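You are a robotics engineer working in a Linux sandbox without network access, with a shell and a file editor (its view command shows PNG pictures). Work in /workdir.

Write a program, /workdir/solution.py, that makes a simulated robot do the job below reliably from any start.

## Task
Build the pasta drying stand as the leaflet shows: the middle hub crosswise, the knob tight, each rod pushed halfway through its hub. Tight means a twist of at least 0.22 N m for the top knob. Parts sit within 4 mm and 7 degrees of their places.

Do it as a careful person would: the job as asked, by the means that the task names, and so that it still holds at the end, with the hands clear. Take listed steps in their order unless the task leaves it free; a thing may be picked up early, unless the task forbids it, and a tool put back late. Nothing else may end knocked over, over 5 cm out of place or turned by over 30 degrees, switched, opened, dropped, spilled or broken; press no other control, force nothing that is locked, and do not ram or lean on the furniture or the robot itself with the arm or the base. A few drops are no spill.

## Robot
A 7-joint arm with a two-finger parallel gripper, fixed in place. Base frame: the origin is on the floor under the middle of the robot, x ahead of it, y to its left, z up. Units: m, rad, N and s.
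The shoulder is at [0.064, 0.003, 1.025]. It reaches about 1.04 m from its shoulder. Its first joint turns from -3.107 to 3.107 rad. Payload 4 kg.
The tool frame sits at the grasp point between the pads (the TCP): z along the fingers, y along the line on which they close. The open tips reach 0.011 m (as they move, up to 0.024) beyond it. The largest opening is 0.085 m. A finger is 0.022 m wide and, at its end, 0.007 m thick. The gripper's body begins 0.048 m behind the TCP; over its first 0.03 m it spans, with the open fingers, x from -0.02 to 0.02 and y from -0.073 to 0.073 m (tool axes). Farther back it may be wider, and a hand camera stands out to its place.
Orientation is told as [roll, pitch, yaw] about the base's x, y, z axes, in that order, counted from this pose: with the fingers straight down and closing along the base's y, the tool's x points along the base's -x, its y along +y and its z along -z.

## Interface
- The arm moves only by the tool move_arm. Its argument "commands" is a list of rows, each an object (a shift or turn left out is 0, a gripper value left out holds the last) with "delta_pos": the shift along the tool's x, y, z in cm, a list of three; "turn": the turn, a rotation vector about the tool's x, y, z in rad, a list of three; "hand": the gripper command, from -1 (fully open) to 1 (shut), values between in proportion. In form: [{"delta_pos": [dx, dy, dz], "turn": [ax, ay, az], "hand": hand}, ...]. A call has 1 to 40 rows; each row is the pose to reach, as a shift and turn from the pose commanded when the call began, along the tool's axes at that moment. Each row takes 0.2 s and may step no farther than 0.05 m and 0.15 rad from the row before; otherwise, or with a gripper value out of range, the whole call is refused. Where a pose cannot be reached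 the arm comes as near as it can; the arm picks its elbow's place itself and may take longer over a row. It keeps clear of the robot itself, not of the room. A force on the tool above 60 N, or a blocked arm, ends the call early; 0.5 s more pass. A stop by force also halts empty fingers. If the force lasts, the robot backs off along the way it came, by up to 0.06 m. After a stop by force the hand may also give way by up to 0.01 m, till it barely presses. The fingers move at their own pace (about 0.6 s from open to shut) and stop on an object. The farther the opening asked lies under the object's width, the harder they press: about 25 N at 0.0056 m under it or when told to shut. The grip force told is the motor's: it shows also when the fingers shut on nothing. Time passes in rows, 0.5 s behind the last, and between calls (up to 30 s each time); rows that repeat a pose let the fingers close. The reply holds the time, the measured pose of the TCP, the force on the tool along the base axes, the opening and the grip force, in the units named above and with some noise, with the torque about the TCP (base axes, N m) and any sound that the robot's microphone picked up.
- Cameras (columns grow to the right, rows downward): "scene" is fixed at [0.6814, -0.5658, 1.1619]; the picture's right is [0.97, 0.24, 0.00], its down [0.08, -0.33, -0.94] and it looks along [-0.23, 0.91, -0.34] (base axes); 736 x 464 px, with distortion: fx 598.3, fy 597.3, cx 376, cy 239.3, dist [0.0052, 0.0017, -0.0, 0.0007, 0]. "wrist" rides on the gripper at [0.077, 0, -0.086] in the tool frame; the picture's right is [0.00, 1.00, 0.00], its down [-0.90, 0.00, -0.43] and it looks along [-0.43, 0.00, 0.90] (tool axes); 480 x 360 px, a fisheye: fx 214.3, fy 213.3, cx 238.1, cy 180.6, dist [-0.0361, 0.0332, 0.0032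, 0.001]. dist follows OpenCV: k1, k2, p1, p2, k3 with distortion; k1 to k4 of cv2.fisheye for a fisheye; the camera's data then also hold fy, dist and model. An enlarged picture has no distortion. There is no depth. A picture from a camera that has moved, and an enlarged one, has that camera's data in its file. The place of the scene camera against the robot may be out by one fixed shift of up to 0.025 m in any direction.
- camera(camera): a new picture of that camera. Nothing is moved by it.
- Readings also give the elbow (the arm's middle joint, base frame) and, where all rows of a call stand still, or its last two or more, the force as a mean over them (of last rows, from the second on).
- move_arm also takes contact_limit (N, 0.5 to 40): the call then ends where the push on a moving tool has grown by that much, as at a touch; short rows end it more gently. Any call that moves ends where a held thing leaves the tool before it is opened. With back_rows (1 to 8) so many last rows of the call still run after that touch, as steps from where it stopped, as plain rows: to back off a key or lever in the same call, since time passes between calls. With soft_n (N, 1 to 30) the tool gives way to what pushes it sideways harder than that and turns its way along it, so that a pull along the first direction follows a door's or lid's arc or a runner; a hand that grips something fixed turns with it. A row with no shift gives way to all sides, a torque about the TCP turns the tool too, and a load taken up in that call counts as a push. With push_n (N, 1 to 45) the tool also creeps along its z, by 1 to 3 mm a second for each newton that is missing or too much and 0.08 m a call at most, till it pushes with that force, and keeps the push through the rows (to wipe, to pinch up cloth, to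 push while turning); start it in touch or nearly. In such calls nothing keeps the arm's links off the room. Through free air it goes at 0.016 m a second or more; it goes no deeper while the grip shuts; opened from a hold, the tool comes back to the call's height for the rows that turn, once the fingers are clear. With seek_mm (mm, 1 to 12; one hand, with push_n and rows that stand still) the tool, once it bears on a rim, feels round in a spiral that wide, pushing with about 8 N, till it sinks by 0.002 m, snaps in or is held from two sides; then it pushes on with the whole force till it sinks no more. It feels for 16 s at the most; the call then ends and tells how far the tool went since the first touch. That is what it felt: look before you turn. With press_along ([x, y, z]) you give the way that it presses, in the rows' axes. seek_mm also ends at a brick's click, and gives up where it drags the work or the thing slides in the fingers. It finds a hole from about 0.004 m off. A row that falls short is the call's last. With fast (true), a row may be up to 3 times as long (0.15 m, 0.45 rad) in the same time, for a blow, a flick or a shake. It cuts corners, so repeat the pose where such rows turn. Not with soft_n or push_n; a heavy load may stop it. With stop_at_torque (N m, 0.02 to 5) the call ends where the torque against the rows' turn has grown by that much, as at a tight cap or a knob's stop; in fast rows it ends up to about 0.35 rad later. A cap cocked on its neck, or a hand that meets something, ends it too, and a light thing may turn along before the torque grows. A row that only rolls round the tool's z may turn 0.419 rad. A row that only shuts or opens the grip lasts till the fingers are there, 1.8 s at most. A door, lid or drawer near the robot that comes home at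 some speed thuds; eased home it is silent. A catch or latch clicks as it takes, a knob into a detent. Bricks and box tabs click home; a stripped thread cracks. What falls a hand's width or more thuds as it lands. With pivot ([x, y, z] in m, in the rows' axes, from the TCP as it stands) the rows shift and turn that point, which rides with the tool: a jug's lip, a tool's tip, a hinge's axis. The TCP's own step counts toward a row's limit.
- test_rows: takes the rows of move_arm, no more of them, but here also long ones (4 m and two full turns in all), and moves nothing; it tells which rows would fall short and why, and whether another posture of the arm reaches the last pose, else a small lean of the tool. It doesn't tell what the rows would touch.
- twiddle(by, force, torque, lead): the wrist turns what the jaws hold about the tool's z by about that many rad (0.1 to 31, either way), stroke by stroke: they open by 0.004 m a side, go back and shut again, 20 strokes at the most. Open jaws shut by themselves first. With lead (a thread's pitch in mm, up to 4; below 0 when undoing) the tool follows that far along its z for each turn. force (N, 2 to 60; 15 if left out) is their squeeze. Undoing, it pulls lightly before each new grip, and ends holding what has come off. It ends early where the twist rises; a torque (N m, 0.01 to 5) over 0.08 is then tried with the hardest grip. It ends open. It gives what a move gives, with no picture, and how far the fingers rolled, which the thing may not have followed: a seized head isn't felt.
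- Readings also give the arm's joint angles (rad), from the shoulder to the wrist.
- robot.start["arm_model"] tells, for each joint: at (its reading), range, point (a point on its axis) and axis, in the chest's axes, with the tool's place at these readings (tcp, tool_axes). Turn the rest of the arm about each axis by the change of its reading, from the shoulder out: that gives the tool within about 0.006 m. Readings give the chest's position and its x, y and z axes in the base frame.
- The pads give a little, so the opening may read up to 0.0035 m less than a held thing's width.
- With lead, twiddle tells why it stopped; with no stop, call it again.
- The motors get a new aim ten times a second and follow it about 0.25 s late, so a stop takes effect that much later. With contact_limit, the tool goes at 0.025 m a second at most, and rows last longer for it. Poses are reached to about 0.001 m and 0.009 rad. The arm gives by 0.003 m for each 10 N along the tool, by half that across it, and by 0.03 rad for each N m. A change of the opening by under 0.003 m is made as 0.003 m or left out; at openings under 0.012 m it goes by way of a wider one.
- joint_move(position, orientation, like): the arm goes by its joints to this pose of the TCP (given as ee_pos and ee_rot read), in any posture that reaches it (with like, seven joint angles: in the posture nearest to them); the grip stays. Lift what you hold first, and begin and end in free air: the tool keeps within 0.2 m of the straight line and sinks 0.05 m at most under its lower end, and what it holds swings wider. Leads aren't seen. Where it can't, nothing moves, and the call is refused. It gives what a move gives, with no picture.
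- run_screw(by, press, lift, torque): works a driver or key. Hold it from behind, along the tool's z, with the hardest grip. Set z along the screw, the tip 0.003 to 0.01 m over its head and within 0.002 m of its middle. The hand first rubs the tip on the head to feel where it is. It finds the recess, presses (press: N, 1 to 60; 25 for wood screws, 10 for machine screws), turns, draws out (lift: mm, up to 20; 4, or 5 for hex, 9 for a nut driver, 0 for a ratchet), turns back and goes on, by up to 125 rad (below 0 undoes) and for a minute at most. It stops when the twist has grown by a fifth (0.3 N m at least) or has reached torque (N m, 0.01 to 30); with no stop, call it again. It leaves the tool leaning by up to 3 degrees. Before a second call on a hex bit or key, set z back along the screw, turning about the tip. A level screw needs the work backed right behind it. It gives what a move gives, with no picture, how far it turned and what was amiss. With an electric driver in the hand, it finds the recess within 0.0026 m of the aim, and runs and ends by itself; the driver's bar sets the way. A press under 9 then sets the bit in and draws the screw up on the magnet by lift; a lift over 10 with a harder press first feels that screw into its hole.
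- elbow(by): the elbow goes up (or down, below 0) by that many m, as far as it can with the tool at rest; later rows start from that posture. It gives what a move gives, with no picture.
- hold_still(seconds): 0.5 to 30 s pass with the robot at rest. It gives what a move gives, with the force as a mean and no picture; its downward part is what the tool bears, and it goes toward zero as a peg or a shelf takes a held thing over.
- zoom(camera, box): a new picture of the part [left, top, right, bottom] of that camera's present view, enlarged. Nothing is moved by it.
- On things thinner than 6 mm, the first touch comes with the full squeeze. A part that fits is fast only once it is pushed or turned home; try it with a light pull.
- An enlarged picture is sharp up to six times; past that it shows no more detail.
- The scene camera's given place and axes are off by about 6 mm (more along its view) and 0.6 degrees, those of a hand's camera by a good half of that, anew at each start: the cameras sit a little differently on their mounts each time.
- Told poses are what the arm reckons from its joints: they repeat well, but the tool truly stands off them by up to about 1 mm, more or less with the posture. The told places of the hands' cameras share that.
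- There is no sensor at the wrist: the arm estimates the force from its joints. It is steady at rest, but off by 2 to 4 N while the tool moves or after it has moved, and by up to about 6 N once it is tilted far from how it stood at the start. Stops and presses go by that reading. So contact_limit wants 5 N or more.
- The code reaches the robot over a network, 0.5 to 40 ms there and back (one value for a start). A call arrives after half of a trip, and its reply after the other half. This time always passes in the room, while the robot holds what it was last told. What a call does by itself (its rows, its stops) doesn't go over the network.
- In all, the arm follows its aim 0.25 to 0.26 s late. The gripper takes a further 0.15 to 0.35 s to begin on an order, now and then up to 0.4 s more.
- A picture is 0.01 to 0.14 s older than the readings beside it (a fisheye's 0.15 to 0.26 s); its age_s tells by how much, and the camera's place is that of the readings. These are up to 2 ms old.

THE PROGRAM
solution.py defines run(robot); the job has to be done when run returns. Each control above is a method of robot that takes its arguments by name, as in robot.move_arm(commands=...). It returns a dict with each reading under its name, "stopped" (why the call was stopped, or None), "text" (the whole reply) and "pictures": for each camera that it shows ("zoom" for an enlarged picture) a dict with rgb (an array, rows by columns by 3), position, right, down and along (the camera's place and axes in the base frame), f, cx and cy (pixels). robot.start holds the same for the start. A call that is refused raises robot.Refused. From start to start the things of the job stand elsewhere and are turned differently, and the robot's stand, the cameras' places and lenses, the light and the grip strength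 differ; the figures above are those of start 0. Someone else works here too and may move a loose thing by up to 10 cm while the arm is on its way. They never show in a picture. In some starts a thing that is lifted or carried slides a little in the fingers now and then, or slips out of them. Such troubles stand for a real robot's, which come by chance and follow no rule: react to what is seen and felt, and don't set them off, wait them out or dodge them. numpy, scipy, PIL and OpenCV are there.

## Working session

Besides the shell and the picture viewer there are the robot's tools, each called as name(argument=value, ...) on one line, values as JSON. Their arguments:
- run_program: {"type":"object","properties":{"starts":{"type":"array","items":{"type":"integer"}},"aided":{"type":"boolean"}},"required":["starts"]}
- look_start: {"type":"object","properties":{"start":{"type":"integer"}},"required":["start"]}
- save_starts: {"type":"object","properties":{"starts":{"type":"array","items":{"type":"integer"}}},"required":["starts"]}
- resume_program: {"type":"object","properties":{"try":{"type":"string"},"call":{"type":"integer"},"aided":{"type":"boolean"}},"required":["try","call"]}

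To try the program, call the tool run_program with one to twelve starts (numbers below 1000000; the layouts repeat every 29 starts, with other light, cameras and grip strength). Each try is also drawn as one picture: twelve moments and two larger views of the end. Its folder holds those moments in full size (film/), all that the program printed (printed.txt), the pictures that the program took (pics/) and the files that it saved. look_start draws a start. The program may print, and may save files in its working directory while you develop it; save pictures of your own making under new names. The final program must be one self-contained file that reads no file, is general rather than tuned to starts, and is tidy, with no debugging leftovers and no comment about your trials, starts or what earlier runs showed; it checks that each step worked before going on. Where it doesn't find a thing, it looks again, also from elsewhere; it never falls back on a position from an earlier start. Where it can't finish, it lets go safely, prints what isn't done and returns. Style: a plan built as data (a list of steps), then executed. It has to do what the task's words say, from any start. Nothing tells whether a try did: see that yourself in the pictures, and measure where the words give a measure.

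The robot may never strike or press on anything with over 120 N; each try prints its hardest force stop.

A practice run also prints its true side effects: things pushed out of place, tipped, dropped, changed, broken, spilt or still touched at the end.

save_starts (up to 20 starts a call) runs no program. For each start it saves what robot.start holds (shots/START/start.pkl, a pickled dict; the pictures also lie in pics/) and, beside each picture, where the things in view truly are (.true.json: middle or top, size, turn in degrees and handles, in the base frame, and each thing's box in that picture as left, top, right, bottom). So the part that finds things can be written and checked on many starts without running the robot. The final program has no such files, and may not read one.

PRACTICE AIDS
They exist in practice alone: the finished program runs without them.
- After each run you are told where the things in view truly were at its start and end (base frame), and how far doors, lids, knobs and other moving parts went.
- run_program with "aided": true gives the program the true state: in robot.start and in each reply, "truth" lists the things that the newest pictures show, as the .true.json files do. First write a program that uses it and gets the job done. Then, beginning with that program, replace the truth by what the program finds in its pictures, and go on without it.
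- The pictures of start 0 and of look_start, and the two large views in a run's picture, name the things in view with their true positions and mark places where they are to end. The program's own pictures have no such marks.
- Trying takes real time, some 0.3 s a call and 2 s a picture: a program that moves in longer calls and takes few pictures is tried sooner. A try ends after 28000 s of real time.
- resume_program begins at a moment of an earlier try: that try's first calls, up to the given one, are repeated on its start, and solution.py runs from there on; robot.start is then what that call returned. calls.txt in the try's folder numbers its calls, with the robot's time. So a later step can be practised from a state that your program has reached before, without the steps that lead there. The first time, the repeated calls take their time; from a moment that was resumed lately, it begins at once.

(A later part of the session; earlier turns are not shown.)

```bash
cd /workdir && cat src/a_head.py src/b_geom.py src/c_shapes.py src/d_arm.py
```

```text
"""Builds the pasta drying stand as its leaflet shows.

PLAN lists the steps, and Job carries them out. Every thing is found in the hand camera's
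pictures by fitting its outline, and every step is checked before the next one begins.

A tool pose is [x, y, z, heading, roll, lean]: the hand's camera side faces the heading, and a
positive lean tips the fingers that way. Frames are 4 x 4 matrices. Units: m, rad, N.
"""
import contextlib
import itertools
from collections import namedtuple
from functools import partial

import cv2
import numpy as np
from scipy.spatial.transform import Rotation


# ---------------------------------------------------------------- geometry

X, Y, Z = np.eye(3)
QUARTER = np.pi / 2
FINGERS_DOWN = np.diag([1.0, -1.0, -1.0])
READING_ZERO = np.diag([-1.0, 1.0, -1.0])


def frame(position=(0, 0, 0), turn=(0, 0, 0)):
    """The frame at a position; turn is a rotation vector or a matrix."""
    result = np.eye(4)
    result[:3, :3] = turn if np.ndim(turn) == 2 else Rotation.from_rotvec(turn).as_matrix()
    result[:3, 3] = position
    return result


def inverse(place):
    return frame(-place[:3, :3].T @ place[:3, 3], place[:3, :3].T)


def placed(place, points):
    return np.asarray(points) @ place[:3, :3].T + place[:3, 3]


def nudged(place, change, axes):
    """A place, shifted along the axes and turned about them at its own origin."""
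    turn = Rotation.from_rotvec(axes @ change[3:]).as_matrix()
    return frame(place[:3, 3] + axes @ change[:3], turn @ place[:3, :3])


def turn_of(place):
    return Rotation.from_matrix(place[:3, :3]).as_rotvec()


def norm(vectors):
    return np.linalg.norm(vectors, axis=-1)


def unit(vectors):
    return vectors / np.maximum(norm(vectors), 1e-12)[..., None]


def wrap(angle, period=2 * np.pi):
    return (angle + period / 2) % period - period / 2


def toward(heading):
    return np.array([np.cos(heading), np.sin(heading), 0.0])


def heading_of(vector):
    return np.arctan2(vector[1], vector[0])


def rod_frame(position, ahead):
    """The frame whose z points ahead and whose y is level."""
    return frame(position, heading_of(ahead) * Z) @ frame(turn=np.arccos(unit(ahead)[2]) * Y)


def tool_frame(poses):
    """The frame of one tool pose, or the frames of many."""
    poses = np.asarray(poses, float)
    frames = np.tile(np.eye(4), poses.shape[:-1] + (1, 1))
    turns = Rotation.from_euler("ZXY", poses[..., 3:] * [1, 1, -1])
    frames[..., :3, :3] = turns.as_matrix() @ FINGERS_DOWN
    frames[..., :3, 3] = poses[..., :3]
    return frames


def tool_pose(place):
    angles = Rotation.from_matrix(place[:3, :3] @ FINGERS_DOWN).as_euler("ZXY")
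    return np.r_[place[:3, 3], angles * [1, 1, -1]]


def shifted(pose, shift):
    return pose + np.r_[shift, 0, 0, 0]


def backed(pose, distance):
    """The pose, drawn back along its fingers."""
    return shifted(pose, -distance * tool_frame(pose)[:3, 2])


def along_path(poses, step, turn=0.12):
    """Poses along straight legs, no farther apart than step (m) and turn (rad)."""
    result = [poses[0]]
    for begin, end in zip(poses, poses[1:]):
        count = max(norm(end[:3] - begin[:3]) / step, np.abs(end[3:] - begin[3:]).sum() / turn)
        result.extend(np.linspace(begin, end, int(count) + 2)[1:])
    return np.array(result)


# ---------------------------------------------------------------- shapes

def circle(radius, z=0.0, count=48):
    angles = np.linspace(0, 2 * np.pi, count, endpoint=False)
    radius = radius / np.cos(np.pi / count) ** 0.5
    return np.c_[radius * np.cos(angles), radius * np.sin(angles), np.full(count, z)]


def square(side, z):
    return np.array([[1, 1, 0], [-1, 1, 0], [-1, -1, 0], [1, -1, 0]]) * side / 2 + z * Z


def both_faces(loop, normal):
    """A mark on one face, and its mirror image on the opposite face."""
    return [(loop, normal), (loop * (1 - 2 * np.abs(normal)), -normal)]


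def creases(size):
    """The edges of a block, each as a mark on two faces."""
    half, marks = np.array(size) / 2 - 0.0002, []
    for one, other in itertools.combinations([X, Y, Z, -X, -Y, -Z], 2):
        if one @ other == 0:
            ends = one + other + np.outer([-0.9, 0.9], np.cross(one, other))
            marks.append((ends * half, np.array([one, other])))
    return marks


class Solid:
    """The convex hull of points, grown by a fillet. Marks are loops drawn on its faces."""

    def __init__(self, points, fillet=0.0, marks=(), colour=None, is_round=False):
        self.points, self.fillet, self.marks = np.array(points, float), fillet, marks
        self.colour, self.is_round = colour, is_round
        low, high = self.points.min(0), self.points.max(0)
        self.middle, self.half = (low + high) / 2, (high - low) / 2

    def distance(self, points):
        """The signed distance from its bounding box, or cylinder if it is round."""
        offset = np.abs(points - self.middle)
        if self.is_round:
            beyond = np.stack([norm(offset[..., :2]), offset[..., 2]], -1) - self.half[1:]
        else:
            beyond = offset - self.half
        return norm(np.maximum(beyond, 0)) + np.minimum(beyond.max(-1), 0) - self.fillet

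    def rim(self, eye):
        """The loop of points that bounds it as seen from the eye."""
        rays = self.points - eye
        axis = unit(unit(rays).mean(0))
        right = unit(np.cross(axis, np.eye(3)[np.argmin(np.abs(axis))]))
        flat = rays @ np.c_[right, np.cross(axis, right)] / np.maximum(rays @ axis, 1e-3)[:, None]
        return self.points[cv2.convexHull(flat.astype(np.float32), returnPoints=False)[:, 0]]

    def hides(self, points, eye, margin):
        rim = self.rim(eye)
        outward = unit(np.cross(np.roll(rim, -1, 0) - rim, rim - eye))
        sight = unit(points - eye)
        inside = (sight @ outward.T).max(1) * norm(self.middle - eye) < self.fillet + margin
        gaps = self.distance(points)
        return inside & (self.distance(points - 1e-4 * sight) < gaps) | (gaps < -0.001)


def block(size, middle=(0, 0, 0), fillet=0.0, **looks):
    corners = np.array(list(itertools.product((-1, 1), repeat=3)))
    return Solid(corners * (np.array(size) / 2 - fillet) + middle, fillet, **looks)


def turned(profile, **looks):
    """A solid about the z axis, from pairs of height and radius."""
    return Solid(np.vstack([circle(radius, z) for z, radius in profile]), is_round=True, **looks)


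class Thing:
    """One of the SHAPES at a place."""

    def __init__(self, kind, place):
        self.kind, self.place, self.solids = kind, place, SHAPES[kind]

    @property
    def position(self):
        return self.place[:3, 3]

    @property
    def axis(self):
        return self.place[:3, 2]

    @property
    def corners(self):
        return placed(self.place, np.vstack([solid.points for solid in self.solids]))

    def points_along(self, distances):
        return self.position + np.outer(distances, self.axis)

    def slides(self, step, count):
        """Copies, moved along its axis by up to count steps either way."""
        return [self.moved(number * step * self.axis) for number in range(-count, count + 1)]

    def moved(self, shift=(0, 0, 0), turn=(0, 0, 0)):
        """A copy, shifted and turned about its own origin."""
        return Thing(self.kind, nudged(self.place, np.r_[shift, turn], np.eye(3)))

    def spins(self):
        """Copies at all headings within a quarter turn."""
        return [self.moved(turn=yaw * Z) for yaw in np.arange(6) * QUARTER / 6]

    def distance(self, points):
        local = placed(inverse(self.place), points)
        return np.min([solid.distance(local) for solid in self.solids], axis=0)

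    def hides(self, points, eye, margin=0.001):
        local = inverse(self.place)
        return np.any([solid.hides(placed(local, points), placed(local, eye), margin)
                       for solid in self.solids], axis=0)


SIZE = {"collar": np.array([0.026, 0.026, 0.036]), "hub": np.array([0.066, 0.040, 0.028]),
        "knob": np.array([0.038, 0.038, 0.034]), "rod": np.array([0.010, 0.010, 0.280])}
ALONG_ROD = np.linspace(-0.14, 0.14, 29)
ROD_ENDS = ALONG_ROD[[0, -1]]
BOARD = np.array([0.78, 0.31, 0.012])
BORE = 0.015
RACK_HEIGHT = 0.019
DISC_TOP, SOCKET_TOP, POST_TOP, STUD_TOP = 0.022, 0.070, 0.261, 0.276
HOLE_OFFSET = 0.020
MAST = np.array([-0.102, 0.144, 0.15])  # the robot's own pole, from its shoulder
ROD_HOLES = [mark for x in (-HOLE_OFFSET, HOLE_OFFSET) for mark in both_faces(
    circle(0.0057)[:, [0, 2, 1]] + [x, SIZE["hub"][1] / 2, 0], Y)]
SHAPES = {
    "foot": [turned([(0.002, 0.080), (0.019, 0.080), (0.0212, 0.079), (DISC_TOP, 0.077)],
                    colour="pale"),
             turned([(DISC_TOP, 0.0298), (0.029, 0.0278), (0.044, 0.016)]),
             turned([(0.044, 0.016), (SOCKET_TOP, 0.016)]),
             block((0.014, 0.014, POST_TOP - SOCKET_TOP), (0, 0, (POST_TOP + SOCKET_TOP) / 2),
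                   0.0007, marks=[(square(0.0138, POST_TOP), Z)]),
             turned([(POST_TOP, 0.0039), (STUD_TOP - 0.001, 0.0039), (STUD_TOP, 0.0032)])],
    "board": [block(BOARD, (0, 0, -BOARD[2] / 2), colour="dark")],
    "table": [block((3, 3, 0.1), (0, 0, -0.05 - BOARD[2]))],
    "rails": [block((0.022, 0.05, 0.016), (0.009, 0, z)) for z in (-0.085, 0.085)],
    "robot": [turned([(-0.3, 0.075), (0.06, 0.075)]), block((0.05, 0.05, 0.9), MAST, 0.025)],
    "leaflet": [block((0.42, 0.002, 0.297), (0, 0, 0.1485), colour="pale")],
    "collar": [block(SIZE["collar"], fillet=0.0007, colour="pale",
                     marks=both_faces(square(BORE, SIZE["collar"][2] / 2), Z) + creases(SIZE["collar"]))],
    "hub": [block(SIZE["hub"], fillet=0.0007, colour="red",
                  marks=both_faces(square(BORE, SIZE["hub"][2] / 2), Z) + ROD_HOLES + creases(SIZE["hub"]))],
    "knob": [turned([(-0.010, 0.012), (-0.005, 0.0188), (0.009, 0.0188), (0.012, 0.0168),
                     (0.015, 0.011), (0.017, 0.005)], colour="red"),
             turned([(-0.017, 0.012), (-0.010, 0.012)], colour="red")],
    "rod": [turned([(-0.14, 0.003), (-0.136, 0.005), (0.136, 0.005), (0.14, 0.003)])],
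}


def hand_balls(width):
    """Balls that fill the hand at an opening: middles in the tool frame, and radii."""
    tip = 0.024 - 0.057 * (1 - np.sqrt(1 - (width / 0.114 - 0.09) ** 2))
    face = width / 2
    finger = [(x, face + 0.0035, tip - back, 0.0036)
              for x in (-0.008, 0, 0.008) for back in (0.003, 0.009, 0.015)]
    knuckle, joint = np.array([face + 0.0235, tip - 0.051]), np.array([0.058, -0.063 - 0.28 * width])
    for x in (-0.005, 0.005):
        finger += [(x, face + 0.0065, tip - back, 0.0066) for back in (0.024, 0.034)]
        finger += [(2 * x, face + 0.012, tip - 0.044, 0.009)]
        finger += [(x, *at, 0.009) for at in np.linspace(knuckle, joint, 4)]
    palm = [(x, y, z, 0.013) for x in (-0.009, 0.009) for y in (0, 0.018, 0.036)
            for z in (-0.061, -0.08)]
    box = [(-0.047, 0.008, z, 0.013) for z in (-0.085, -0.103)]
    cameras = [(0.081, 0.004, -0.096, 0.021), (0.055, 0.004, -0.115, 0.018)]
    cameras += [(0.072, y, -0.148, 0.018) for y in (0.01, 0.032)]
    half = np.array(finger + palm + box + cameras)
    wrist = [(0, 0, z, 0.041 if z > -0.14 else 0.05) for z in np.linspace(-0.115, -0.31, 7)]
    balls = np.r_[half, half * [1, -1, 1, 1], wrist]
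    return balls[:, :3], balls[:, 3]


def part_balls(kind):
    """Balls that fill a part: middles in its own frame, and radii."""
    radius = min(SIZE[kind].min() / 2, 0.007)
    spans = [np.linspace(-half, half, int(np.ceil(half / radius)) + 1) for half in SIZE[kind] / 2 - radius]
    middles = np.array(list(itertools.product(*spans)))
    return middles, np.full(len(middles), radius)


# ---------------------------------------------------------------- the arm

class Arm:
    """Moves the tool along poses and keeps the newest readings."""

    def __init__(self, robot):
        self.robot = robot
        start, model = robot.start, robot.start["arm_model"]
        points = np.array(model["point"]) + start["chest position"]
        self.shoulder = np.r_[points[0, :2], points[1, 2]]
        self.upper, self.fore = norm(points[3] - points[1]), norm(points[5] - points[3])
        self.hand = norm(np.add(model["tcp"], start["chest position"]) - points[5])
        self.barred = []                    # poses that the arm has failed to reach
        self.read(start)

    def read(self, reply):
        turn = Rotation.from_euler("xyz", reply["ee_rot"]).as_matrix() @ READING_ZERO
        self.place = frame(reply["ee_pos"], turn)
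        self.width = reply["grip_width"]
        self.joints = np.array(reply["joint angles"])
        self.drift = abs(self.joints[2])
        self.pose = tool_pose(self.place)
        wound = self.azimuth(self.pose) + self.joints[6]
        self.pose[3] = wound + wrap(self.pose[3] - wound)
        self.stopped, self.at_rest = reply["stopped"], False
        return reply

    def azimuth(self, position):
        return heading_of(position[:2] - self.shoulder[:2])

    def unwound(self, pose):
        """The same pose, its heading within half a turn of the way that the arm points."""
        azimuth = self.azimuth(pose)
        return np.r_[pose[:3], azimuth + wrap(pose[3] - azimuth), pose[4:]]

    def posture(self, frames):
        """Joint angles, elbows and wrists for tool frames, with the elbow on top."""
        wrist = frames[:, :3, 3] - self.hand * frames[:, :3, 2]
        span = wrist - self.shoulder
        azimuth = np.arctan2(span[:, 1], span[:, 0])
        cosine = (norm(span) ** 2 - self.upper ** 2 - self.fore ** 2) / (2 * self.upper * self.fore)
        bend = np.arccos(np.clip(cosine, -1, 1))
        rise = np.arctan2(norm(span[:, :2]), span[:, 2]) - np.arctan2(
            self.fore * np.sin(bend), self.upper + self.fore * np.cos(bend))
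        forearm = Rotation.from_euler("ZY", np.c_[azimuth, rise + bend]).as_matrix()
        rest = forearm.transpose(0, 2, 1) @ frames[:, :3, :3]
        joints = np.c_[azimuth, rise, 0 * rise, bend, -np.arctan2(rest[:, 1, 2], rest[:, 0, 2]),
                       np.arccos(np.clip(rest[:, 2, 2], -1, 1)),
                       wrap(np.pi - np.arctan2(rest[:, 2, 1], -rest[:, 2, 0]))]
        elbow = self.shoulder + self.upper * Rotation.from_euler("ZY", joints[:, :2]).apply(Z)
        return joints, elbow, wrist

    def ease(self, poses):
        """How far (rad) the joints stay inside their comfortable ranges; below 0 is outside."""
        poses = np.atleast_2d(poses)
        joints, _, wrist = self.posture(tool_frame(poses))
        from_barred = [norm((poses - pose) * np.repeat([30, 3], 3)) - 1 for pose in self.barred]
        return np.min([joints[:, 3] - 0.2, 2.45 - joints[:, 3], 2 * (joints[:, 5] - 0.18),
                       1.97 - joints[:, 5], 2.5 - np.abs(joints[:, 6]),
                       4 * (norm((wrist - self.shoulder)[:, :2]) - 0.1),
                       heading_of(MAST) - 0.45 - joints[:, 0], *from_barred], axis=0)

    def rows(self, frames, **options):
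        """Passes through tool frames; tells whether the arm got through without a stop."""
        for first in range(0, len(frames), 40):
            origin = inverse(self.place if first == 0 else frames[first - 1])
            steps = [origin @ place for place in frames[first:first + 40]]
            commands = [{"delta_pos": (100 * step[:3, 3]).tolist(), "turn": turn_of(step).tolist()}
                        for step in steps]
            self.read(self.robot.move_arm(commands=commands, **options))
            if self.stopped:
                return False
        return True

    def follow(self, poses, step=0.04, **options):
        """Goes along straight legs from here, slowing down at the end."""
        path = along_path([self.pose, *poses], step)
        path = np.r_[path[1:-1], [0.4 * path[-2] + 0.6 * path[-1], path[-1]]]
        return self.rows(tool_frame(path), **options)

    def shift(self, vector, step=0.04, **options):
        return self.follow([shifted(self.pose, vector)], step, **options)

    def aim(self, point, target):
        """Shifts the tool till a point that rides with it lies on a target."""
        for gain in (1, 0.7, 0.7, 0.5):
            miss = target - placed(self.place, point)
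            if norm(miss) > 0.0004:
                self.shift(gain * miss)

    def effort(self, pose):
        """A measure of how far away a pose is."""
        return 2 * norm(pose[:3] - self.pose[:3]) + 0.15 * np.abs(pose[3:] - self.pose[3:]).sum()

    def pose_of(self, place):
        return self.unwound(tool_pose(place))

    def open_to(self, width):
        """Sets the opening; 0 shuts the fingers with their full force."""
        hand = float(np.clip(1 - 2 * width / 0.085, -1, 1))
        self.read(self.robot.move_arm(commands=[{"hand": hand}]))

    def rest(self):
        if not self.at_rest:
            self.read(self.robot.hold_still(seconds=0.5))
            self.at_rest = True

    def swing(self, pose):
        """Goes by the joints to a pose, with the elbow on top; tells whether there is a way."""
        place = tool_frame(pose)
        angles = Rotation.from_matrix(place[:3, :3] @ READING_ZERO).as_euler("xyz")
        like = self.posture(place[None])[0][0]
        try:
            self.read(self.robot.joint_move(position=pose[:3].tolist(),
                                            orientation=angles.tolist(), like=like.tolist()))
        except self.robot.Refused:
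            return False
        return True
```

```bash
cd /workdir && cat src/e_vision.py src/f_find.py
```

```text
# ---------------------------------------------------------------- fitting shapes to pictures

STILL = np.zeros(6)


class Lens:
    """Maps points in a camera's own frame to pixels, and pixels back to rays."""

    def __init__(self, picture):
        self.size = np.array(picture["rgb"].shape[1::-1])
        self.focal = np.array([picture["f"], picture.get("fy", picture["f"])])
        self.centre = np.array([picture["cx"], picture["cy"]])
        self.angles = np.linspace(0, 1.45, 2000)
        self.radii = np.tan(self.angles)
        if picture.get("model") == "fisheye":
            self.radii = self.angles * np.polyval([*picture["dist"][::-1], 1], self.angles ** 2)

    def pixels(self, points):
        angle = np.arctan2(norm(points[..., :2]), points[..., 2])
        radius = np.interp(angle, self.angles, self.radii)
        return unit(points[..., :2]) * radius[..., None] * self.focal + self.centre

    def rays(self, pixels):
        flat = (pixels - self.centre) / self.focal
        angle = np.interp(norm(flat), self.radii, self.angles)[..., None]
        return np.concatenate([unit(flat) * np.sin(angle), np.cos(angle)], -1)


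def sample(image, pixels):
    """The image's values at a two-dimensional array of pixels."""
    return cv2.remap(image, pixels.astype(np.float32), None, cv2.INTER_LINEAR,
                     borderMode=cv2.BORDER_REPLICATE)


def blur(image, sigma):
    return cv2.GaussianBlur(image, (0, 0), sigma)


class View:
    """A picture, with the tool's place and opening and the camera's place against the tool."""

    def __init__(self, picture, tool, mount, width):
        self.lens, self.tool, self.mount, self.width = Lens(picture), tool, mount, width
        self.rgb = blur(picture["rgb"].astype(np.float32), 0.7)
        red, green, blue = np.log(blur(self.rgb, 0.7) + 8).transpose(2, 0, 1)
        self.tints = {"red": red - green - 0.6 * np.abs(green - blue),
                      "pale": 1.3 * green + 0.5 * blue - 1.5 * red,
                      "wood": green + 0.8 * (red - blue), "light": green, "dark": -green}

    @property
    def place(self):
        return self.tool @ self.mount

    @property
    def eye(self):
        return self.place[:3, 3]

    def pixels(self, points):
        return self.lens.pixels(placed(inverse(self.place), points))

    def on_level(self, pixels, height):
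        """The points at a height that these pixels show."""
        rays = self.lens.rays(pixels) @ self.place[:3, :3].T
        return self.eye + rays * (height - self.eye[2]) / np.minimum(rays[..., 2:], -0.05)

    def shows(self, points, others=()):
        """Which points lie in the picture, and behind neither the hand nor other things."""
        pixels = self.pixels(points)
        seen = ((pixels > 2) & (pixels < self.lens.size - 3)).all(-1)
        seen &= (placed(inverse(self.place), points)[:, 2] > 0.35 * norm(points - self.eye))
        middles, radii = hand_balls(self.width)
        ahead = norm(middles - self.mount[:3, 3]) > 0.045
        middles, radii = placed(self.tool, middles[ahead]) - self.eye, radii[ahead]
        depth = np.clip(unit(points - self.eye) @ middles.T, 0, norm(points - self.eye)[:, None])
        reached = unit(points - self.eye) @ middles.T
        miss = norm(middles) ** 2 - 2 * depth * reached + depth ** 2
        seen &= (miss > (radii + 0.001) ** 2).all(1)
        for other in others:
            seen &= ~other.hides(points, self.eye)
        return seen


def trace(loop, eye, spacing):
    """Evenly spaced points on a loop as the eye sees it, and its normals there."""
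    ends = np.roll(loop, -1, 0)
    lengths = norm(np.cross(ends - loop, unit(loop + ends - 2 * eye))) / norm((loop + ends) / 2 - eye)
    marks = np.r_[0, np.cumsum(lengths)]
    at = np.arange(spacing / 2, marks[-1 if len(loop) > 2 else 1], spacing)
    leg = np.searchsorted(marks, at) - 1
    share = ((at - marks[leg]) / lengths[leg])[:, None]
    points = loop[leg] + share * (ends - loop)[leg]
    return points, unit(np.cross((ends - loop)[leg], points - eye))


class Outline:
    """Points on the edges of a thing that a view should show. Marks count less than rims."""

    def __init__(self, thing, view, others=(), spacing=5):
        eye = placed(inverse(thing.place), view.eye)
        points, normals, colours, worths = [], [], [], []
        for solid in thing.solids:
            loops = [(solid.rim(eye), solid.fillet, solid.colour, 1.0)]
            loops += [(loop, 0, None, 0.5) for loop, faces in solid.marks
                      if np.min(faces @ unit(eye - loop[0])) > 0.25]
            for loop, fillet, colour, worth in loops:
                at, normal = trace(loop, eye, spacing / view.lens.focal[0])
                free = np.ones(len(at), bool)
                for other in thing.solids:
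                    if other is not solid:
                        free &= ~other.hides(at, eye, 0.0005)
                points.append((at + fillet * normal)[free])
                normals.append(normal[free])
                colours += [colour] * free.sum()
                worths += [worth] * free.sum()
        points, normals = np.vstack(points), np.vstack(normals)
        seen = view.shows(placed(thing.place, points), [each for each in others if each is not thing])
        self.thing, self.view = thing, view
        self.points, self.worths = points[seen], np.array(worths)[seen]
        self.colours = np.array(colours, object)[seen]
        self.scale = view.lens.focal[0] / np.median(norm(self.points - eye)) if seen.any() else 0
        self.pixels = view.pixels(placed(thing.place, self.points))
        beside = view.pixels(placed(thing.place, self.points + 1e-4 * normals[seen]))
        self.normals = unit(beside - self.pixels)

    def match(self, reach):
        """Finds the likeliest edge across each point, within reach (pixels)."""
        steps = np.arange(-int(2 * reach) - 3, int(2 * reach) + 4)
        across = self.pixels[:, None] + steps[:, None] * self.normals[:, None]
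        aside = (self.normals @ [[0, 1.5], [-1.5, 0]])[:, None]
        strips = [sample(self.view.rgb, across + side * aside) for side in (-1, 0, 1)]
        colours = np.mean(strips, axis=0)
        strength = np.maximum(norm(np.gradient(colours, axis=1)) - norm(strips[2] - strips[0]) / 3, 0)
        appeal = np.sqrt(strength) * np.exp(-0.5 * (steps / reach) ** 2)
        for colour in set(self.colours) - {None}:
            mine = self.colours == colour
            tint = sample(self.view.tints[colour], across[mine])
            drop = np.roll(tint, 2, 1) - np.roll(tint, -2, 1)
            appeal[mine] *= np.clip(drop / 0.2, 0.25, 1)
        peaks = (strength >= np.roll(strength, 1, 1)) & (strength > np.roll(strength, -1, 1))
        best = 2 + np.argmax((appeal * peaks)[:, 2:-2], axis=1)
        before, top, after = (strength[np.arange(len(best)), best + step] for step in (-1, 0, 1))
        shift = np.clip(0.5 * (before - after) / np.minimum(before - 2 * top + after, -1e-6), -1, 1)
        self.offsets = steps[best] + shift
        self.weights = self.worths * np.clip((top - 1.5) / 4, 0, 1)
        return self

    def misses(self):
        """How far (pixels) the points lie from their edges, with the thing where it is now."""
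        points = placed(inverse(self.view.place) @ self.thing.place, self.points)
        return np.sum((self.view.lens.pixels(points) - self.pixels) * self.normals, 1) - self.offsets


def fit(thing, views, spread, others=(), axes=np.eye(3), reach=0.004, mount_spread=STILL,
        landmarks=()):
    """Moves a thing till its outline lies on the edges in a view or more; tells how much does.

    spread tells how far it may shift along the axes and turn about them. With mount_spread,
    the camera's place is adjusted too, by the thing and by the landmarks.
    """
    spread = np.r_[spread, mount_spread]
    free = np.flatnonzero(spread)
    first, change = thing.place, np.zeros(12)
    mounts = {view: view.mount for view in np.atleast_1d(views)}

    def misses(change):
        thing.place = nudged(first, change[:6], axes)
        for view, mount in mounts.items():
            view.mount = nudged(mount, change[6:], np.eye(3))
        return np.concatenate([outline.misses() for outline in outlines])

    for narrowing in (1, 0.7, 0.5, 0.3, 0.15, 0.08, 0, 0):
        outlines = [Outline(each, view, others) for each in (thing, *landmarks) for view in mounts]
        outlines = [outline for outline in outlines if len(outline.points) > 10]
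        if not outlines:
            return 0.0
        windows = []
        for outline in outlines:
            least = max(2, 0.0005 * outline.scale)
            window = np.clip(narrowing * reach * outline.scale, least, 40)
            windows.append(np.full(len(outline.match(window).points), window))
        trust = np.concatenate([outline.weights for outline in outlines])
        miss = misses(change)
        slopes = np.transpose([(misses(change + 1e-3 * spread * np.eye(12)[i]) - miss) / 1e-3
                               for i in free])
        step, tolerance = np.zeros(len(free)), np.concatenate(windows) / 2
        for _ in range(6):
            weights = trust / (1 + ((miss + slopes @ step) / tolerance) ** 2) ** 2 / (10 * tolerance ** 2)
            step = np.linalg.solve(slopes.T * weights @ slopes + np.eye(len(free)),
                                   -slopes.T * weights @ miss - change[free] / spread[free])
        change[free] += step * spread[free]
        miss = misses(change)
    agreement = trust * np.exp(-0.5 * (miss / (1.5 * tolerance)) ** 2)
    return float(agreement.sum() / max(sum(outline.worths.sum() for outline in outlines), 40))

# ---------------------------------------------------------------- searching pictures

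def edge_field(image, sigma):
    """The image's slope, scaled so that every clear edge has nearly unit length."""
    slope = np.stack(np.gradient(blur(image, sigma))[::-1], -1)
    return slope / (norm(slope) + 0.06 / sigma)[..., None]


def grid(span, step, axes=(X, Y)):
    """Shifts on a square grid along two axes."""
    steps = np.arange(-round(span / step), round(span / step) + 1) * step
    return np.array(list(itertools.product(steps, steps))) @ axes


def likeliest(guesses, view, shifts, others=(), count=3):
    """The few guesses that match the view best, each moved by its best shift."""
    step = norm(shifts[1] - shifts[0]) * view.lens.focal[0] / norm(guesses[0].position - view.eye)
    sigma = max(1.0, 0.6 * step)
    fields, ranked = {}, []
    for guess in guesses:
        colour = guess.solids[0].colour
        outline = Outline(guess, view, others, spacing=max(5, 2 * sigma))
        mine = outline.colours == colour
        if mine.sum() < 12:
            continue
        if colour not in fields:
            fields[colour] = edge_field(view.tints[colour], sigma)
        pixels = view.pixels(placed(guess.place, outline.points[mine]) + shifts[:, None])
        inward = -np.sum(sample(fields[colour], pixels) * outline.normals[mine], axis=-1)
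        inward *= ((pixels > 0) & (pixels < view.lens.size)).all(-1)
        scores = np.mean(np.maximum(inward, 0) ** 3, axis=1)
        ranked.append((scores.max(), guess.moved(shifts[scores.argmax()])))
    return [thing for _, thing in sorted(ranked, key=lambda pair: -pair[0])[:count]]


def best_fit(guesses, views, spread, others=(), **options):
    """Fits every guess; gives the best one and its score."""
    scores = [fit(guess, views, spread, others, **options) for guess in guesses]
    return (guesses[int(np.argmax(scores))], max(scores)) if guesses else (None, 0.0)


class Map:
    """What a view shows of one level, as seen from straight above."""

    def __init__(self, view, height, cell, others=()):
        steps = np.arange(-1.2, 1.2, cell / (view.eye[2] - height)) * (view.eye[2] - height)
        x, y = np.meshgrid(steps + view.eye[0], steps + view.eye[1])
        self.points = np.dstack([x, y, np.full_like(x, height)])
        beyond = view.eye + 1.5 * (self.points[1::3, 1::3] - view.eye)
        seen = view.shows(beyond.reshape(-1, 3), others).reshape(beyond.shape[:2])
        seen = cv2.resize(seen.astype(np.float32), x.shape, interpolation=cv2.INTER_NEAREST)
        self.seen = cv2.erode(seen, np.ones((5, 5), np.uint8))
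        pixels = view.pixels(self.points)
        self.tints = {name: sample(tint, pixels) for name, tint in view.tints.items()}


def peaks(scores, apart, least):
    """The indices of the local maxima above least, the highest first."""
    highest = cv2.dilate(scores, np.ones((2 * apart + 1,) * 2, np.uint8))
    found = np.argwhere((scores >= highest) & (scores > least))
    return [tuple(at) for at in sorted(found, key=lambda at: -scores[tuple(at)])]


def spot_feet(view):
    """Guesses at the foot: pale discs, whose size tells how far below they are."""
    depth, cell = 0.5, 0.003
    above = Map(view, view.eye[2] - depth, cell)
    field = edge_field(above.tints["pale"], 1.2) * above.seen[..., None]
    radii, scores = np.arange(16, 45), []
    for radius in radii:
        offsets = np.dstack(np.meshgrid(*[np.arange(-radius - 1, radius + 2)] * 2))
        ring = np.maximum(1 - np.abs(norm(offsets) - radius), 0)
        kernel = -unit(offsets) * (ring / ring.sum())[..., None]
        scores.append(sum(cv2.filter2D(field[..., i], -1, kernel[..., i]) for i in (0, 1)))
    guesses = []
    for at in peaks(np.max(scores, axis=0), 10, 0.4)[:3]:
        scale = SHAPES["foot"][0].half[0] / (cell * radii[np.argmax(scores, axis=0)[at]])
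        guesses.append(Thing("foot", frame(view.eye + scale * (above.points[at] - view.eye) - DISC_TOP * Z)))
    return guesses


def spot_leaflet(view, foot):
    """The leaflet that stands near the foot and faces the camera, and its score."""
    guesses = [Thing("leaflet", frame(foot.position + 0.25 * toward(heading) - 0.0065 * Z,
                                      (heading - QUARTER) * Z) @ frame(turn=-0.523 * X))
               for heading in np.arange(0, 2 * np.pi, 0.1)]
    guesses = [guess for guess in guesses if guess.place[:3, 1] @ (view.eye - guess.position) < 0]
    return best_fit(likeliest(guesses, view, grid(0.24, 0.012), [foot]), view,
                    [0.03, 0.03, 0.002, 0, 0, 0.1], [foot], reach=0.02)


def spot_board(view, foot, others):
    """The board that the foot stands on, and its score."""
    guesses = [Thing("board", frame(foot.position + along * toward(heading), heading * Z))
               for heading in np.arange(0, np.pi, 0.05) for along in (-0.2, 0, 0.2)]
    choose = partial(best_fit, views=view, spread=[0.03, 0.03, 0, 0, 0, 0.1], others=others)
    board, score = choose(likeliest(guesses, view, grid(0.12, 0.012), others), reach=0.02)
    if board:
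        return choose([board.moved(0.008 * step * board.place[:3, 0]) for step in range(-3, 4)])
    return board, score


def spot_blobs(view, colour, height, others):
    """Places where something of a part's size stands out by its colour, the clearest first."""
    above = Map(view, height, 0.003, others)
    tint = above.tints[colour] + (0.6 * above.tints["light"] if colour == "pale" else 0)
    level = blur(tint * above.seen, 2.5) / (blur(above.seen, 2.5) + 1e-3)
    ring = [np.roll(np.where(above.seen, level, np.nan), at, (0, 1))
            for at in np.round(circle(13, count=12)[:, :2]).astype(int)]
    ring = np.sort(ring, axis=0)
    rank = (0.7 * np.isfinite(ring).sum(0)).astype(int)
    scores = np.nan_to_num(level - np.take_along_axis(ring, rank[None], 0)[0]) * above.seen
    return [above.points[at] for at in peaks(blur(scores.astype(np.float32), 1.5), 5, 0.1)]


def resting(kind, position, height):
    """Every way in which a part can rest at a position on a top of that height."""
    ways = {"collar": [(0 * X, QUARTER), (QUARTER * X, np.pi)],
            "hub": [(0 * X, np.pi), (QUARTER * X, np.pi), (QUARTER * Y, np.pi)],
            "knob": [(0 * X, 0.1), (np.pi * X, 0.1), (QUARTER * X, 2 * np.pi)]}[kind]
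    for tip, period in ways:
        lift = np.abs(frame(turn=tip)[2, :3]) @ SIZE[kind] / 2
        for heading in np.arange(0, period, np.pi / 16):
            yield Thing(kind, frame([*position[:2], height + lift], heading * Z) @ frame(turn=tip))


def identify(view, kinds, position, heights, others):
    """The part that rests near a position on one of these heights, and its score."""
    guesses = []
    for height in heights:
        seen_at = view.on_level(view.pixels(position), height + 0.022)
        guesses += likeliest([guess for kind in kinds for guess in resting(kind, seen_at, height)],
                             view, grid(0.03, 0.003), others)
    part, score = best_fit(guesses, view, [0.005, 0.005, 0.002, 0, 0, 0.15], others)
    if 0.3 < score < 0.8:
        leaning = [guess.moved(0.005 * Z, 0.3 * toward(heading))
                   for guess in guesses for heading in np.arange(4) * QUARTER]
        other, better = best_fit(leaning, view, [0.01, 0.01, 0.01, 0.3, 0.3, 0.3], others, reach=0.006)
        if better > max(0.8, score + 0.1):
            part, score = other, better
    return part, score if part and view.shows(part.corners, others).mean() > 0.55 else 0.0


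def spot_rods(view, height, others):
    """Guesses at rods: light stripes of a rod's size, the clearest first."""
    cell = 0.002
    above = Map(view, height, cell, others)
    size, length = above.seen.shape, round(SIZE["rod"][2] / cell)
    along = np.r_[np.full(10, -1.0), np.ones(length + 1), np.full(10, -1.0)][None] / length
    angles, scores = np.arange(0, 180, 1.5), []
    for angle in angles:
        turn = cv2.getRotationMatrix2D((size[0] / 2, size[1] / 2), angle, 1)
        light = cv2.blur(cv2.warpAffine(above.tints["wood"], turn, size), (3, 3))
        ridge = light - np.maximum(np.roll(light, 4, 0), np.roll(light, -4, 0))
        ridge = ridge / (np.abs(ridge) + 0.1) * cv2.warpAffine(above.seen, turn, size)
        stripe = cv2.filter2D(np.maximum(ridge, 0), -1, along, borderType=cv2.BORDER_CONSTANT)
        scores.append(cv2.warpAffine(stripe, turn, size, flags=cv2.WARP_INVERSE_MAP | cv2.INTER_LINEAR))
    guesses, best = [], np.argmax(scores, axis=0)
    for at in peaks(np.max(scores, axis=0), 4, 0.15):
        rod = Thing("rod", rod_frame(above.points[at], toward(np.radians(angles[best[at]]))))
        if all(other.distance(rod.points_along([-0.07, 0, 0.07])).mean() > 0.008
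               for other in guesses):
            guesses.append(rod)
    return guesses[:12]


def lookalikes(stripe, eye, heights):
    """The rods, with their ends at these heights, that the eye sees along the same stripe."""
    rays = stripe.points_along(ROD_ENDS) - eye
    pairs = [eye + rays * ((np.array(pair) - eye[2]) / rays[:, 2])[:, None]
             for pair in itertools.product(heights, repeat=2)]
    return [Thing("rod", rod_frame((one + other) / 2, other - one)) for one, other in pairs]


def shows_end(rod, view, others):
    """Whether the view has an edge across the rod where one of its ends should be."""
    outline = Outline(rod, view, others, spacing=1.5)
    if not outline.scale:
        return False
    is_sharp = (outline.match(3).weights > 0.5) & (np.abs(outline.offsets) < 2)
    tips = [is_sharp[np.abs(outline.points[:, 2] - end) < 0.002] for end in ROD_ENDS]
    return any(len(tip) > 2 and tip.mean() > 0.6 for tip in tips)
```

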